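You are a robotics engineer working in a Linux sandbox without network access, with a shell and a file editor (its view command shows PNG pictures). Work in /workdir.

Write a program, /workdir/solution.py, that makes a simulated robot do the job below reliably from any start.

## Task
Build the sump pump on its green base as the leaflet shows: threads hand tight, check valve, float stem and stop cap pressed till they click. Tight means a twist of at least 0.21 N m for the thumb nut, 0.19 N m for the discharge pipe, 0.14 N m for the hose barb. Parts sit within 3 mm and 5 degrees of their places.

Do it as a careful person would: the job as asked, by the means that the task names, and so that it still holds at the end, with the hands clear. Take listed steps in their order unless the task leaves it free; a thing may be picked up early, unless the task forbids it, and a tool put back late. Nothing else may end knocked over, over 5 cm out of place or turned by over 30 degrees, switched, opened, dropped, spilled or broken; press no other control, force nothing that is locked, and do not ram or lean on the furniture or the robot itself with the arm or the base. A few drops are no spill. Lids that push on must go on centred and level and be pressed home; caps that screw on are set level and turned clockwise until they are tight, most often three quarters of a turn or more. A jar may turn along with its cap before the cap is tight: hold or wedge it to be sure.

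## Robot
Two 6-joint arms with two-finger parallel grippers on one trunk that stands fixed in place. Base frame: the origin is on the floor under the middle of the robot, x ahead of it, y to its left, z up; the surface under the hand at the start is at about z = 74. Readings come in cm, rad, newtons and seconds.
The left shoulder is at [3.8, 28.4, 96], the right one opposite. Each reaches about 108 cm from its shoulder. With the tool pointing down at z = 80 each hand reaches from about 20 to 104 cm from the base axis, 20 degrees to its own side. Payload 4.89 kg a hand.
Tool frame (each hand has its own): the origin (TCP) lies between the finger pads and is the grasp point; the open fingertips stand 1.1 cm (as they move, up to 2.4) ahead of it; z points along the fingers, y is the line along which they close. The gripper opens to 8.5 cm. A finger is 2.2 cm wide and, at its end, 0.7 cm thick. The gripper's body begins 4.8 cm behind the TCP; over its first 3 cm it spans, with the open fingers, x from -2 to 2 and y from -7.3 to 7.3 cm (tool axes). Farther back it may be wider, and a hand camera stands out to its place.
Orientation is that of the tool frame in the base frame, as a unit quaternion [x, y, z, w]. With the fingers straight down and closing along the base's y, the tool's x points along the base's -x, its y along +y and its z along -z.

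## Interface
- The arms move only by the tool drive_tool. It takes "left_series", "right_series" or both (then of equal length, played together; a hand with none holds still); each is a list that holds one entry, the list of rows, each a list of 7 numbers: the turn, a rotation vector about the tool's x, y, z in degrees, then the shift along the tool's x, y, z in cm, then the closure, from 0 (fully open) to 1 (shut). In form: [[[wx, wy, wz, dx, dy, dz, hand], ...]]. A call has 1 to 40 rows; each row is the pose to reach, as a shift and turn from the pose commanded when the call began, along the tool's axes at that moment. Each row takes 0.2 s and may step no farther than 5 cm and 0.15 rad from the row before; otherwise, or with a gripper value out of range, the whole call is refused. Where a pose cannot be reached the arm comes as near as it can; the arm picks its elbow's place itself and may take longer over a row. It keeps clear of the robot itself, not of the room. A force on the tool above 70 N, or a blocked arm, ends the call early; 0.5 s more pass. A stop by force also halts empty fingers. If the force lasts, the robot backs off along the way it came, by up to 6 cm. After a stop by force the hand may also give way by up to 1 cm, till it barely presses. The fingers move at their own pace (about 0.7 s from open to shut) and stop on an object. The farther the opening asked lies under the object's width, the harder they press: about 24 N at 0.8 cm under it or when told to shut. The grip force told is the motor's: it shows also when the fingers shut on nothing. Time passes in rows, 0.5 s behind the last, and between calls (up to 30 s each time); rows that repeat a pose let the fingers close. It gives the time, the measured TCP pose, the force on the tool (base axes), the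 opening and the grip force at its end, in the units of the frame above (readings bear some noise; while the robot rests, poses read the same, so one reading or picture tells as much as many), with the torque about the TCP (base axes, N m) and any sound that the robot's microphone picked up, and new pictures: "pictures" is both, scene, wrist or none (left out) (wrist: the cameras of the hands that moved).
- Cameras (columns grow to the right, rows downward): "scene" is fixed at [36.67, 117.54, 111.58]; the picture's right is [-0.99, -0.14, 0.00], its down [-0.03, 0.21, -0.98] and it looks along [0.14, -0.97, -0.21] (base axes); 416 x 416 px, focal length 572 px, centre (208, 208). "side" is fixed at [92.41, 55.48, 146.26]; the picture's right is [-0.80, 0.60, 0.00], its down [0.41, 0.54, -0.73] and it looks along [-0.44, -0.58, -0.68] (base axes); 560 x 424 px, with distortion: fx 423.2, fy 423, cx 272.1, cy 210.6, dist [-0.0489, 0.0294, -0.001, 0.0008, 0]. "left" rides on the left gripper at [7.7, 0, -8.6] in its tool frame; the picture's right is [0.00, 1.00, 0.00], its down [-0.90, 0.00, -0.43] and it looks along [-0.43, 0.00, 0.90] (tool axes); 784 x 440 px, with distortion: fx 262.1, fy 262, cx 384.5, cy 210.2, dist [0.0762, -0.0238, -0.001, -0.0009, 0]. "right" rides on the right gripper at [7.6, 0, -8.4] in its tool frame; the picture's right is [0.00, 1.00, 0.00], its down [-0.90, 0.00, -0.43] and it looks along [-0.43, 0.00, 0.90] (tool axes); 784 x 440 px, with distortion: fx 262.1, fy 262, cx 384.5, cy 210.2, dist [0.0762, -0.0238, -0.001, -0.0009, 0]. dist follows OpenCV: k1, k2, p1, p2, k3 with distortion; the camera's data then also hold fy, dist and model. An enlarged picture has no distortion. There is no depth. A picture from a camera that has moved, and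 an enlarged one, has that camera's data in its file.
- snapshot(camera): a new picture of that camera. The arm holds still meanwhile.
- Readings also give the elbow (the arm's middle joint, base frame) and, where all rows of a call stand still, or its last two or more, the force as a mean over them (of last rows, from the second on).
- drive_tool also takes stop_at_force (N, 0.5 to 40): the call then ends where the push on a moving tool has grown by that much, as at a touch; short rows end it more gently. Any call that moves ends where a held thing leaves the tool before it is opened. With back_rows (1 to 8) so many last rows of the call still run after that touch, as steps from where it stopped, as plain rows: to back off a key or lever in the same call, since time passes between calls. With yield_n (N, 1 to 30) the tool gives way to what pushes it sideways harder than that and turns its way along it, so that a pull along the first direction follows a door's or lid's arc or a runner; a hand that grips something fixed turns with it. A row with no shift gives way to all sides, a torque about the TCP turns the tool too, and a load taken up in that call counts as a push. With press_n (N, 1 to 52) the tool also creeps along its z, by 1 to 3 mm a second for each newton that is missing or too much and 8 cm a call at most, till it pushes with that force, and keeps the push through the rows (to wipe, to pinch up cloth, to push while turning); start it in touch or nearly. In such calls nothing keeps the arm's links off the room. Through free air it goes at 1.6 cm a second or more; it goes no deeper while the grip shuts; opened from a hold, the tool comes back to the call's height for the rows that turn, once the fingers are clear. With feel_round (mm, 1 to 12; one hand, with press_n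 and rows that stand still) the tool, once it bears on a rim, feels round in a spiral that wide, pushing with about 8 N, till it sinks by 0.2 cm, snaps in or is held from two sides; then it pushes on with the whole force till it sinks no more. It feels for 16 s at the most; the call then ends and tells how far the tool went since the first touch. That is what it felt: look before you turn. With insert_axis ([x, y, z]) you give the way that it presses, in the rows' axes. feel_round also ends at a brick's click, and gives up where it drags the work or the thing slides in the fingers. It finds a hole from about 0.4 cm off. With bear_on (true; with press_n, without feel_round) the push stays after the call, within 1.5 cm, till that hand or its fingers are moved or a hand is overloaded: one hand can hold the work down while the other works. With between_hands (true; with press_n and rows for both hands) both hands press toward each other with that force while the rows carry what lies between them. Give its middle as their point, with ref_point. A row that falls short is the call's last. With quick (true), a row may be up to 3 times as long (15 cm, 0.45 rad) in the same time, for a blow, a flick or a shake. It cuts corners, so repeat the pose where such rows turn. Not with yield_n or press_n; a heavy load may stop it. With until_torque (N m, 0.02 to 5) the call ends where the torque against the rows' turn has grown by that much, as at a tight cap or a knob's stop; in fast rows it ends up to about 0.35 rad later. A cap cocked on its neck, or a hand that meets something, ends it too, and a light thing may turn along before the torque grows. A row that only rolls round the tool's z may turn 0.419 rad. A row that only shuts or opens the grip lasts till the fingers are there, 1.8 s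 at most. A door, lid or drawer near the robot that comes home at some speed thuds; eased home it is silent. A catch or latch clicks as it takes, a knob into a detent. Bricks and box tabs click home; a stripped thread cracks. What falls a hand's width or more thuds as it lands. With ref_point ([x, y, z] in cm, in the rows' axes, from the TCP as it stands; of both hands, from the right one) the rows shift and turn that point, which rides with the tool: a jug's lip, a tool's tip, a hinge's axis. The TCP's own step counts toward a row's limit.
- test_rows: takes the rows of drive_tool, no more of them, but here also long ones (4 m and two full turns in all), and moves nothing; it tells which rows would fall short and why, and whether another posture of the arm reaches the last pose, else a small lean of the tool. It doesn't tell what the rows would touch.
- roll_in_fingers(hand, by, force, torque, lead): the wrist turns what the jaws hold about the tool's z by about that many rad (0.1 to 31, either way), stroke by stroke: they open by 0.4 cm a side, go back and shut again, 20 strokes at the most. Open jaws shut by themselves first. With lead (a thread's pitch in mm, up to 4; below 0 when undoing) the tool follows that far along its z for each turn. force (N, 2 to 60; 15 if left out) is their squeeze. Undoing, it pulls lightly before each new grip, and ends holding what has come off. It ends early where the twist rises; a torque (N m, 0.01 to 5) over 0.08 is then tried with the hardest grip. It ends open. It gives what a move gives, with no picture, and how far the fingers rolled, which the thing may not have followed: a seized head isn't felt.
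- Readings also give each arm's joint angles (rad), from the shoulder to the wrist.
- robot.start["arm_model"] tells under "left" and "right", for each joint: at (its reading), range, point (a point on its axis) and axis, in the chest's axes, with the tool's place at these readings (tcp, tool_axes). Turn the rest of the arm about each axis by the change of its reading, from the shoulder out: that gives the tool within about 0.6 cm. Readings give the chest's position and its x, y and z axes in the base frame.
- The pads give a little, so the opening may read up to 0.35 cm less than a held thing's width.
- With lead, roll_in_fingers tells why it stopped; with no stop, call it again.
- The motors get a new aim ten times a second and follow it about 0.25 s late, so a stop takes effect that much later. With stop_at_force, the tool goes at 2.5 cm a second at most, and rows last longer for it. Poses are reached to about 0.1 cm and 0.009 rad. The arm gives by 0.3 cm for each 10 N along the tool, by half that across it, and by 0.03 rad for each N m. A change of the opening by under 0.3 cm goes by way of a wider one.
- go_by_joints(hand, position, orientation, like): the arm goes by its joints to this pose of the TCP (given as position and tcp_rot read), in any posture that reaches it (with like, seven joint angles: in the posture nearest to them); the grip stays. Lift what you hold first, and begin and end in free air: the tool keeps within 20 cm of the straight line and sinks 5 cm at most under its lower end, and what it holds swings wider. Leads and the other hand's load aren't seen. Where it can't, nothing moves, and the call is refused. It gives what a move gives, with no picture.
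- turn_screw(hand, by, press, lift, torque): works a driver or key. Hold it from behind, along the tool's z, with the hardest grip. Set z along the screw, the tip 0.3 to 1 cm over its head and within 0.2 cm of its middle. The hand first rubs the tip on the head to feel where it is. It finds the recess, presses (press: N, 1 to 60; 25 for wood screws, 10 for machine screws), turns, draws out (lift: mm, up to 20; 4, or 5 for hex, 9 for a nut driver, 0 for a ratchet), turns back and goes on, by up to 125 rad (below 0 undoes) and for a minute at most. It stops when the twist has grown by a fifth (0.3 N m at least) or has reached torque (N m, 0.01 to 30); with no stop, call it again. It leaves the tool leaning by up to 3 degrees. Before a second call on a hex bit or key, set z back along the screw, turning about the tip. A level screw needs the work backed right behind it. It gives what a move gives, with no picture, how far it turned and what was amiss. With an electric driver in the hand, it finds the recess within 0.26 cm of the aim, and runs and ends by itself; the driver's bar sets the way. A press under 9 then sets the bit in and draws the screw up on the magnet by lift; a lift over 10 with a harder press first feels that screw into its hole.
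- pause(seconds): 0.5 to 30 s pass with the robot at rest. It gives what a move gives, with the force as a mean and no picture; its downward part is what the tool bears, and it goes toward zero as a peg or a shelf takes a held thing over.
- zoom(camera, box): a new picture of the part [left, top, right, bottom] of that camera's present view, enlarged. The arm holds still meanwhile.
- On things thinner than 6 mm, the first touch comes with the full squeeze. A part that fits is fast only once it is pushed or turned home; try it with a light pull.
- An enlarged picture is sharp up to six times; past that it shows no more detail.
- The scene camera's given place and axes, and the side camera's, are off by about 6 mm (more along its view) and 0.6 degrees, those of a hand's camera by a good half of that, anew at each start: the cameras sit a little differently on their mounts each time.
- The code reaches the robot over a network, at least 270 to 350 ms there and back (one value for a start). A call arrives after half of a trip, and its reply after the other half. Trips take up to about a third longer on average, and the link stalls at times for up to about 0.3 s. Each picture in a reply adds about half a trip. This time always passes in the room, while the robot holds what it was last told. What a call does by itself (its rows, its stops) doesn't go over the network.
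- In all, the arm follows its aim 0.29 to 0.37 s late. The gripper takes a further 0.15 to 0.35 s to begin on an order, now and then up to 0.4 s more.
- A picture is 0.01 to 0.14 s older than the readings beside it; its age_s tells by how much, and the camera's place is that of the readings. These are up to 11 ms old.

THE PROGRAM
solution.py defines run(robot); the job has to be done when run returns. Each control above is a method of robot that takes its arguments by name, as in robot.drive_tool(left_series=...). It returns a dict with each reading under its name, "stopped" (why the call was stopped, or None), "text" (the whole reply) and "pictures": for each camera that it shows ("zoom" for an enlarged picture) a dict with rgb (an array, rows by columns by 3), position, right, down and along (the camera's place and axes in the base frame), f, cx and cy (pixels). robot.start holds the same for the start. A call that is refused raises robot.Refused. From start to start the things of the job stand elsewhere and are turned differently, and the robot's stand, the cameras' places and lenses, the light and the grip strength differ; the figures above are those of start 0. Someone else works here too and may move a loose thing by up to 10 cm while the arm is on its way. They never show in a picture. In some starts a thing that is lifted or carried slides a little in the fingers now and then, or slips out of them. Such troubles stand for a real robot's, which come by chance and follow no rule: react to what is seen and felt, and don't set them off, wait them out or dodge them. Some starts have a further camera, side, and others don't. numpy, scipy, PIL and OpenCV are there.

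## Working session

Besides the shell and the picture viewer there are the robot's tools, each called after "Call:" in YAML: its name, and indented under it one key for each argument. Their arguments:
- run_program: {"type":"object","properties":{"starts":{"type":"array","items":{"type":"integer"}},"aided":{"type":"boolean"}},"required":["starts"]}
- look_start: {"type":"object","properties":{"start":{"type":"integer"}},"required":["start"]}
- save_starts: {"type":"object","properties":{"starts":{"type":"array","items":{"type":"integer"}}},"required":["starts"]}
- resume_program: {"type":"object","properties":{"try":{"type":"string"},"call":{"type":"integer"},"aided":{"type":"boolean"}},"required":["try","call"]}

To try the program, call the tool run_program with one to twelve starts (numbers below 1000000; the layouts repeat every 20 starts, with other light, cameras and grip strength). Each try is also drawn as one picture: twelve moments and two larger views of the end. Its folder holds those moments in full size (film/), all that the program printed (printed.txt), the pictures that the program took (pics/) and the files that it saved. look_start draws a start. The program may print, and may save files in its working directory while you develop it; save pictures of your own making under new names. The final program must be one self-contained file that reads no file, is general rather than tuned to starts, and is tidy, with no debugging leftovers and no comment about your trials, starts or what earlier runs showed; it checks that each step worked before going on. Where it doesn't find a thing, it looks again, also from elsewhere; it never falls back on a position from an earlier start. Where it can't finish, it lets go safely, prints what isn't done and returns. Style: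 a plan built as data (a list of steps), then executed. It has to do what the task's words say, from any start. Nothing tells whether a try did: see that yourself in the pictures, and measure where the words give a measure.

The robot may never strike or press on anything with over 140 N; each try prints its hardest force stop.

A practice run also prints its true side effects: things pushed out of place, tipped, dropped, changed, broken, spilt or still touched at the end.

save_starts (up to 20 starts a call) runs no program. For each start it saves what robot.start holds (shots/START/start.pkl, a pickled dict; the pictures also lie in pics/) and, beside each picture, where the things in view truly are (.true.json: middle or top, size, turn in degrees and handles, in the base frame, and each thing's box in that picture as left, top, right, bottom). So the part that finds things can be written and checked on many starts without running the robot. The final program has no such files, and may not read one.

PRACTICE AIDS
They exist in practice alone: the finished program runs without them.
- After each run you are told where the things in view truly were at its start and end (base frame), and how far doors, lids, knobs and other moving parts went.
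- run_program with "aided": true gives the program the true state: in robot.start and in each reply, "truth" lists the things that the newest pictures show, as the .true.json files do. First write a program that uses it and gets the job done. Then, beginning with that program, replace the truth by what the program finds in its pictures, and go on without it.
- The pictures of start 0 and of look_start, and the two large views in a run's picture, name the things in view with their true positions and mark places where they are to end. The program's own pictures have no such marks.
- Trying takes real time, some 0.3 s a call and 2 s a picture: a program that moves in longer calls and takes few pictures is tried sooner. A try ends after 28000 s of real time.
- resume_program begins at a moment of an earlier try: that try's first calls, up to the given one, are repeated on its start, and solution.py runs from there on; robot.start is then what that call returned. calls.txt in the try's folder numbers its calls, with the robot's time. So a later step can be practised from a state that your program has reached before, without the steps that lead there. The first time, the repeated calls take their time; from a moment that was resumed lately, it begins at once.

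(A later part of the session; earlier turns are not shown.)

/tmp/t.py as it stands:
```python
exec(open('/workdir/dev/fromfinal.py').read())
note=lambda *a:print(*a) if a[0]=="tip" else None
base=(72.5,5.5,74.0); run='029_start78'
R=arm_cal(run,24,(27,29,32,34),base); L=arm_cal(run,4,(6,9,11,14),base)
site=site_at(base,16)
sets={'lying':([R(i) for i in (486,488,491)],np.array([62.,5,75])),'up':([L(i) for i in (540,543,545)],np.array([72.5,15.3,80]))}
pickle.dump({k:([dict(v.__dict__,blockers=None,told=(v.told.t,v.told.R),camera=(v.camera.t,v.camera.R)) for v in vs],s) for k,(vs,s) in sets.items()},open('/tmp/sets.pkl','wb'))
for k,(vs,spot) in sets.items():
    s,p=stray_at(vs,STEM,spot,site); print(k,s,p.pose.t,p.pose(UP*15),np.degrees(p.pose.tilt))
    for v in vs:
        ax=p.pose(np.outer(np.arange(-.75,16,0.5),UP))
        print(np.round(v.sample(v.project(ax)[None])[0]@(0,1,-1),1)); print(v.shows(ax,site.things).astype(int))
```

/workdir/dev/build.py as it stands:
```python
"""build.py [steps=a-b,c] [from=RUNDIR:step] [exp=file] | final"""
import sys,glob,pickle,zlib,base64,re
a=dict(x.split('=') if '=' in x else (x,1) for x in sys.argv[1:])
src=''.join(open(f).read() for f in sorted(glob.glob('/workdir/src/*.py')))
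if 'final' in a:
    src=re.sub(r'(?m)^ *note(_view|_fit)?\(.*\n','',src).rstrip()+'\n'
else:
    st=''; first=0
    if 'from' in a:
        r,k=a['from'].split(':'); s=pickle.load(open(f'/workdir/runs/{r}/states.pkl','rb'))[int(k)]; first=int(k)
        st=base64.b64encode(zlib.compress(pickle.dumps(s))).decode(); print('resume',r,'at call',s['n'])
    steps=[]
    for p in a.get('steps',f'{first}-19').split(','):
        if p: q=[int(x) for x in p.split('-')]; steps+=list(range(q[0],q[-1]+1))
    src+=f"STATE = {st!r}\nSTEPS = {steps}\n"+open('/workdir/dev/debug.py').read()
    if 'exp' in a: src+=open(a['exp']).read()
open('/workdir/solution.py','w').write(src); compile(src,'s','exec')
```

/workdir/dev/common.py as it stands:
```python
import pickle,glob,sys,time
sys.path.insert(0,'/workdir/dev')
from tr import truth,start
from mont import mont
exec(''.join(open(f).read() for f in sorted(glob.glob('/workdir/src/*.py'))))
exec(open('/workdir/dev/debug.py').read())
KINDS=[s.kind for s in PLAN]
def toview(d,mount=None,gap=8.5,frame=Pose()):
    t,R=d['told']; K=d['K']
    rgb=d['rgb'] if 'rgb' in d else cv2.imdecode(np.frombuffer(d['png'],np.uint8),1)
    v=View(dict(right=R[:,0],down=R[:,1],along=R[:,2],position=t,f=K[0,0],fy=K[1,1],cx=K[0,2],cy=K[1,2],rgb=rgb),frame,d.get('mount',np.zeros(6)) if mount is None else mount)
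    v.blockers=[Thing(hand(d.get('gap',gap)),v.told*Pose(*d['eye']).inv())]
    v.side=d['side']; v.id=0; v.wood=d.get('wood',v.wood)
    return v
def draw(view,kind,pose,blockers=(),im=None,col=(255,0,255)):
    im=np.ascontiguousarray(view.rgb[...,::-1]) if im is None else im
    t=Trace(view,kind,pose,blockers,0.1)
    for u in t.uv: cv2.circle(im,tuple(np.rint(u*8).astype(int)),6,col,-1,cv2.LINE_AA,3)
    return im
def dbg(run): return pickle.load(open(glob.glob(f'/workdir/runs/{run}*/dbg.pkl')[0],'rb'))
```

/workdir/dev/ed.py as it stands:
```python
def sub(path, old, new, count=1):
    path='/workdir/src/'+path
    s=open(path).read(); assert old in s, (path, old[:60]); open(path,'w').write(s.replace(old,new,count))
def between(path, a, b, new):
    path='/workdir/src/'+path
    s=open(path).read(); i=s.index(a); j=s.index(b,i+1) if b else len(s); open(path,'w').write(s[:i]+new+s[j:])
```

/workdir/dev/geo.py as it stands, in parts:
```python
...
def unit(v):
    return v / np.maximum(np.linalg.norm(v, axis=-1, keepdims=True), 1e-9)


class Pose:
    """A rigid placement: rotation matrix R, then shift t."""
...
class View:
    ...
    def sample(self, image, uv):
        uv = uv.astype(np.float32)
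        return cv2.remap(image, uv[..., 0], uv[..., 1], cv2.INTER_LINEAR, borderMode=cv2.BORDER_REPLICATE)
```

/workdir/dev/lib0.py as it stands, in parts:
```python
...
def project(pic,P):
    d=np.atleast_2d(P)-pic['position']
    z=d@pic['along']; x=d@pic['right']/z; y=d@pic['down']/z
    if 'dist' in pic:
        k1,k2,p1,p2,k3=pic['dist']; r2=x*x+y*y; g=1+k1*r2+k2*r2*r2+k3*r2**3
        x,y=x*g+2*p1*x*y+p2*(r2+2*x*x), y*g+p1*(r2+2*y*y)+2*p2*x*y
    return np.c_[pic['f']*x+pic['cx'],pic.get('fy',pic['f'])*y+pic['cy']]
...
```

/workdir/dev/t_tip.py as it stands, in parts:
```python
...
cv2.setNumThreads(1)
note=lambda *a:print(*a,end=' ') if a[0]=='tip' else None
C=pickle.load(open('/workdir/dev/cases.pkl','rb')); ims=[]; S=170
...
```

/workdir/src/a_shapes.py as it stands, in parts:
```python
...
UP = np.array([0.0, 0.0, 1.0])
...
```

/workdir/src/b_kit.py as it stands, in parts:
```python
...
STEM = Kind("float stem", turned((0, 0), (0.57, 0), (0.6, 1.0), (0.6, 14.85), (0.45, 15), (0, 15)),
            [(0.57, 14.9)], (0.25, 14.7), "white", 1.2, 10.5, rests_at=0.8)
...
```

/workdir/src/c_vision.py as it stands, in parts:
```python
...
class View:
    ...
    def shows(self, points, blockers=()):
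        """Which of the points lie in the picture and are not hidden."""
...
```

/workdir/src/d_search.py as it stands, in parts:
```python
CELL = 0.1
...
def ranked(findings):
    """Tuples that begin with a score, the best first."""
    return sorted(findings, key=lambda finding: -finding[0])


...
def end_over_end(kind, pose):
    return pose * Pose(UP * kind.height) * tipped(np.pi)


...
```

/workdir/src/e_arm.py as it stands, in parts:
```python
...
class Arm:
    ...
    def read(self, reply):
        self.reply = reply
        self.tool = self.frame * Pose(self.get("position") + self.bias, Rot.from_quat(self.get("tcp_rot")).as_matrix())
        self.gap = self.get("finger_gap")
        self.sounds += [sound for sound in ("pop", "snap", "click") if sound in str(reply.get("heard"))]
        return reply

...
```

View /tmp/a.png

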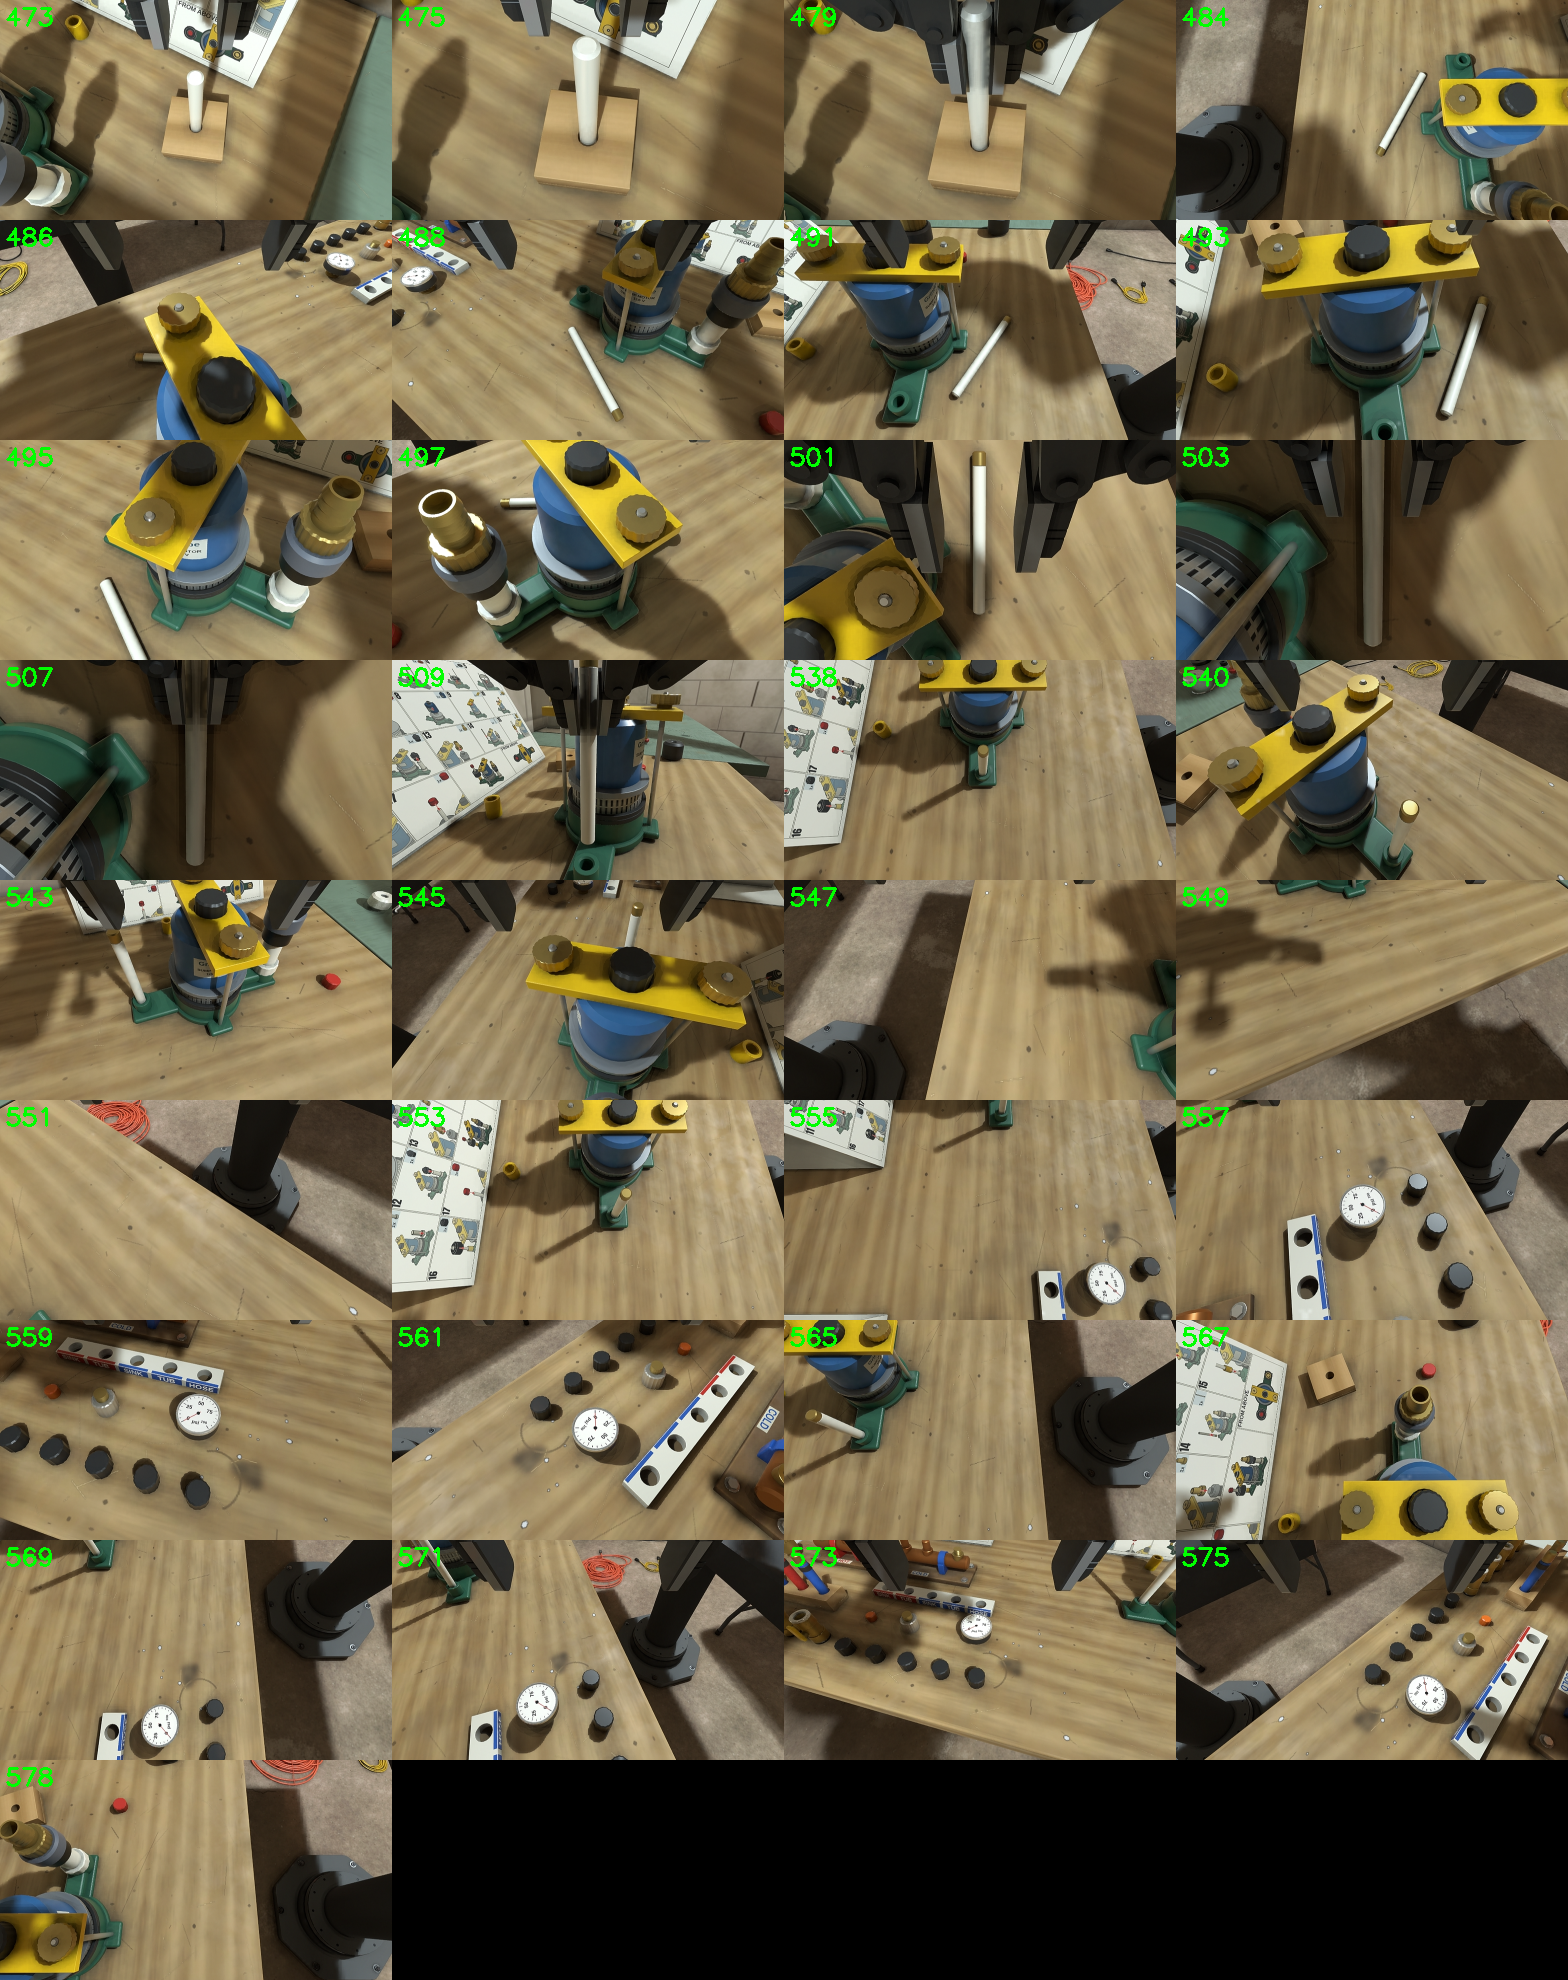

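```bash
cd /workdir && export OMP_NUM_THREADS=1 OPENBLAS_NUM_THREADS=1 && sed -i "s/print(\*a,end=' ')/_print(*a,end=' ')/" dev/t_tip.py && (python3 dev/t_tip.py 47,278,295-299 /tmp/a.png > /tmp/o1 & python3 dev/t_tip.py 300,312,323,326,332,336 /tmp/b.png > /tmp/o2; wait; cat /tmp/o1 /tmp/o2; python3 -c "
import cv2,numpy as np
cv2.imwrite('/tmp/a.png',np.vstack([cv2.imread('/tmp/a.png'),cv2.imread('/tmp/b.png')]))")
```

```text
tip 67.3 70.8 47 024_start56 float stem was 0.86 90 now 0.81 90 [47.6 22.1  0.6] d 0.01 3 s
tip 48.7 33.1 278 027_start103 float stem was 0.8 90 now 0.8 90 [43.09 -1.06  0.6 ] d 0.26 3 s
tip 69.4 53.1 295 027_start114 float stem was 0.62 90 now 0.79 90 [48.9  16.14  0.56] d 3.21 3 s
tip 69.2 52.3 296 027_start114 float stem was 0.77 90 now 0.77 90 [49.42 16.54  0.57] d 0.02 3 s
tip 67.5 49.6 297 027_start114 float stem was 0.72 76 now 0.67 104 [61.96 18.13  2.34] d 0.08 3 s
tip 61.9 55.6 298 027_start114 float stem was 0.88 90 now 0.82 90 [46.22 15.4   0.58] d 0.15 3 s
tip 45.1 65.3 299 027_start114 float stem was 0.76 76 now 0.74 77 [58.13 16.82  2.35] d 0.06 4 s
tip 61.3 43.5 300 027_start114 float stem was 0.7 90 now 0.79 90 [43.1  23.12  0.52] d 0.93 3 s
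tip 32.9 22.2 312 027_start119 float stem was 0.64 90 now 0.6 90 [47.51 -1.45  0.6 ] d 0.12 3 s
tip 49.4 65.9 323 028_start112 float stem was 0.82 90 now 0.81 90 [77.22 10.77  0.6 ] d 0.02 3 s
tip 60.0 44.5 326 028_start114 float stem was 0.82 90 now 0.82 90 [52.23  9.43  0.6 ] d 0.01 3 s
tip 47.1 30.9 332 028_start121 float stem was 0.76 90 now 0.77 90 [52.17  7.34  0.6 ] d 0.0 3 s
tip 41.4 26.0 336 028_start143 float stem was 0.69 90 now 0.69 90 [44.3   4.81  0.6 ] d 0.01 4 s
```

View /tmp/a.png

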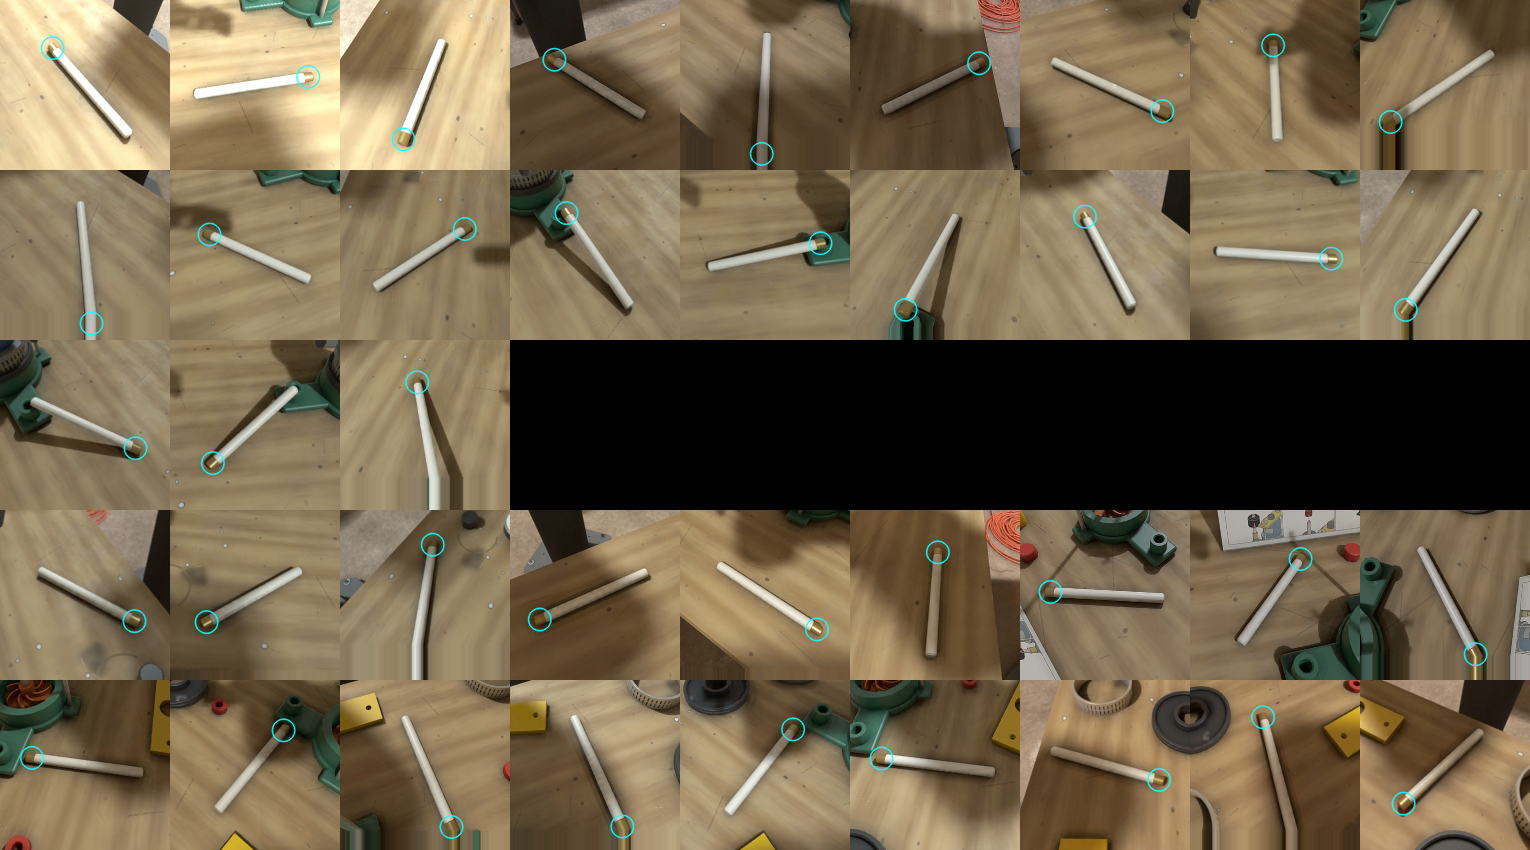

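```bash
cd /workdir && export OMP_NUM_THREADS=1 OPENBLAS_NUM_THREADS=1 && cat > /tmp/e.py <<'EOF'
exec(open('dev/ed.py').read())
between('d_search.py','def tip_as_foot','def stray_at','''def brass_and_white(view, axis, blockers):
    """For points along the stem's axis, how much the view speaks for brass, beside any glare, and for white."""
    across = unit(np.cross(axis[-1] - axis[0], view.camera.t - axis[0]))
    lines = np.array([axis + shift * across for shift in (0, -0.35, 0.35)])
    yellowness = ((view.sample(view.project(lines)) - view.wood) @ (0, 1, -1)).clip(-0.25, 0.4)
    return view.shows(axis, blockers) * np.array([yellowness.max(0) - 0.12, -yellowness[0] - 0.07])


def tip_as_foot(views, pose, blockers):
    """The stem, shifted along itself and turned end over end till its foot lies where the brass tip shows."""
    ways = pose, end_over_end(STEM, pose)
    if np.sin(pose.tilt) < 0.3:
        return min(ways, key=lambda way: way.tilt)
    heights, tip, length, fits = np.arange(-5, STEM.height + 5, CELL), round(1 / CELL), round(STEM.height / CELL), []
    for way in ways:
        brass, white = sum(brass_and_white(view, way(np.outer(heights, UP)), blockers) for view in views)
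        fits += [(3 * brass[k:k + tip].sum() + white[k + tip:k + length].sum(), way * Pose(heights[k] * UP))
                 for k in range(len(heights) - length)]
    note("tip", *(round(ranked(half)[0][0], 1) for half in (fits[:len(fits) // 2], fits[len(fits) // 2:])))
    return ranked(fits)[0][1]


''')
EOF
python3 /tmp/e.py; python3 /tmp/t.py | grep -v "^\["; (python3 dev/t_tip.py 47,278,295-299 /tmp/a.png > /tmp/o1 & python3 dev/t_tip.py 300,312,323,326,332,336 /tmp/b.png > /tmp/o2; wait; cat /tmp/o1 /tmp/o2)
python3 - <<'EOF'
import cv2,numpy as np,glob
ims=[]
for s in range(70,82):
    if s==78: continue
    f=sorted(glob.glob(f'/workdir/runs/029_start{s}/pics/*zoom.png'),key=lambda f:int(f.split('/')[-1].split('_')[0]))[-1]
    im=np.ascontiguousarray(cv2.imread(f)[::-1,::-1][:,172:612]); im=cv2.resize(im,(260,260),interpolation=cv2.INTER_AREA); cv2.putText(im,str(s),(5,25),0,0.8,(0,255,0),2); ims.append(im)
ims.append(ims[0]*0)
cv2.imwrite('/tmp/c.png',np.vstack([np.hstack(ims[i:i+6]) for i in (0,6)]))
EOF
```

```text
tip 61.3 40.3
lying 0.7207319881168147 [58.5   1.01 74.6 ] [66.32 13.81 74.43] 90.6350859454303
up 0.6352420041291233 [72.43 15.29 75.48] [72.43 15.29 90.48] 0.0
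tip 66.6 90.1 47 024_start56 float stem was 0.86 90 now 0.81 90 [47.6 22.1  0.6] d 0.01 2 s
tip 49.2 32.6 278 027_start103 float stem was 0.8 90 now 0.78 90 [42.87 -1.19  0.6 ] d 0.03 3 s
tip 70.6 52.2 295 027_start114 float stem was 0.62 90 now 0.79 90 [48.9  16.14  0.56] d 3.21 3 s
tip 69.9 51.6 296 027_start114 float stem was 0.77 90 now 0.76 90 [49.42 16.54  0.57] d 0.02 3 s
tip 70.3 49.7 297 027_start114 float stem was 0.72 76 now 0.67 104 [61.96 18.13  2.34] d 0.08 3 s
tip 76.3 56.3 298 027_start114 float stem was 0.88 90 now 0.82 90 [46.22 15.4   0.58] d 0.14 2 s
tip 44.5 68.5 299 027_start114 float stem was 0.76 76 now 0.75 77 [58.13 16.82  2.35] d 0.06 3 s
tip 62.3 42.9 300 027_start114 float stem was 0.7 90 now 0.79 90 [43.1  23.12  0.52] d 0.93 2 s
tip 45.5 21.8 312 027_start119 float stem was 0.64 90 now 0.6 90 [47.51 -1.45  0.6 ] d 0.12 3 s
tip 48.5 66.9 323 028_start112 float stem was 0.82 90 now 0.81 90 [77.22 10.77  0.6 ] d 0.02 3 s
tip 63.8 44.3 326 028_start114 float stem was 0.82 90 now 0.82 90 [52.24  9.43  0.59] d 0.01 3 s
tip 53.1 30.3 332 028_start121 float stem was 0.76 90 now 0.77 90 [52.17  7.34  0.58] d 0.02 3 s
tip 46.2 26.3 336 028_start143 float stem was 0.69 90 now 0.69 90 [44.3   4.81  0.6 ] d 0.01 3 s
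```

View /tmp/c.png

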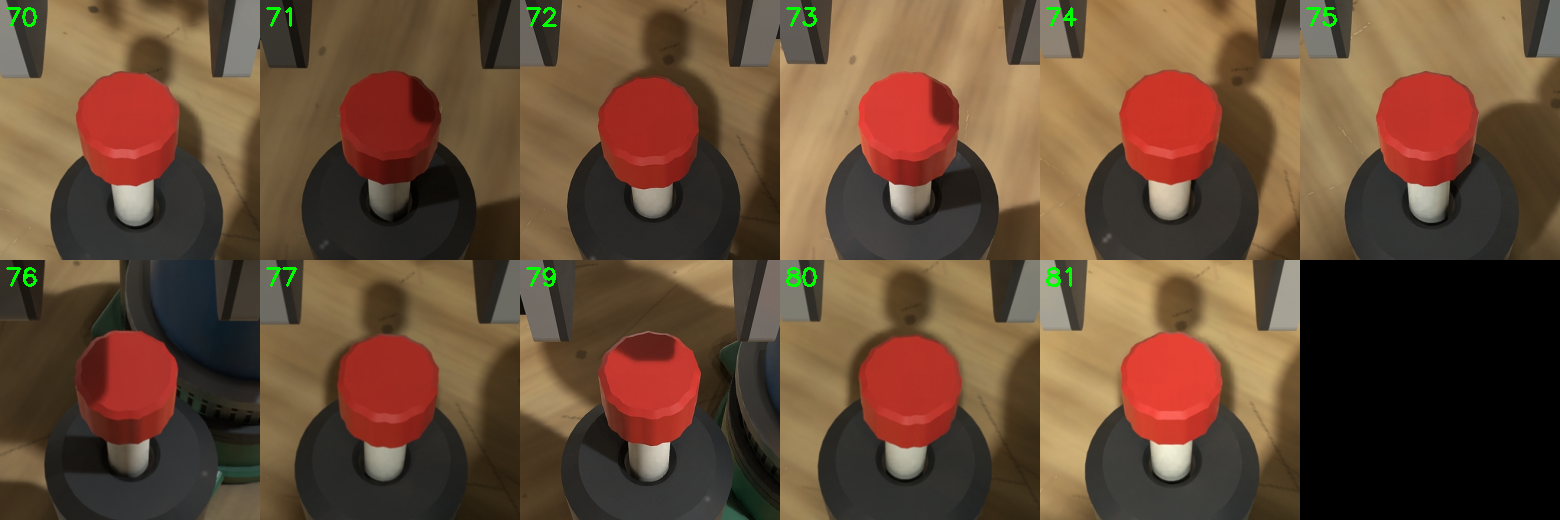

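```bash
cd /workdir && python3 dev/build.py final && python3 dev/lint.py
```

```text
word 1154 """Takes note of a loose part that the views show, and of the block if it is the stem that stands in it."""
unused def run
unused local edges {'eye'}
undefined top x
1918 lines
```

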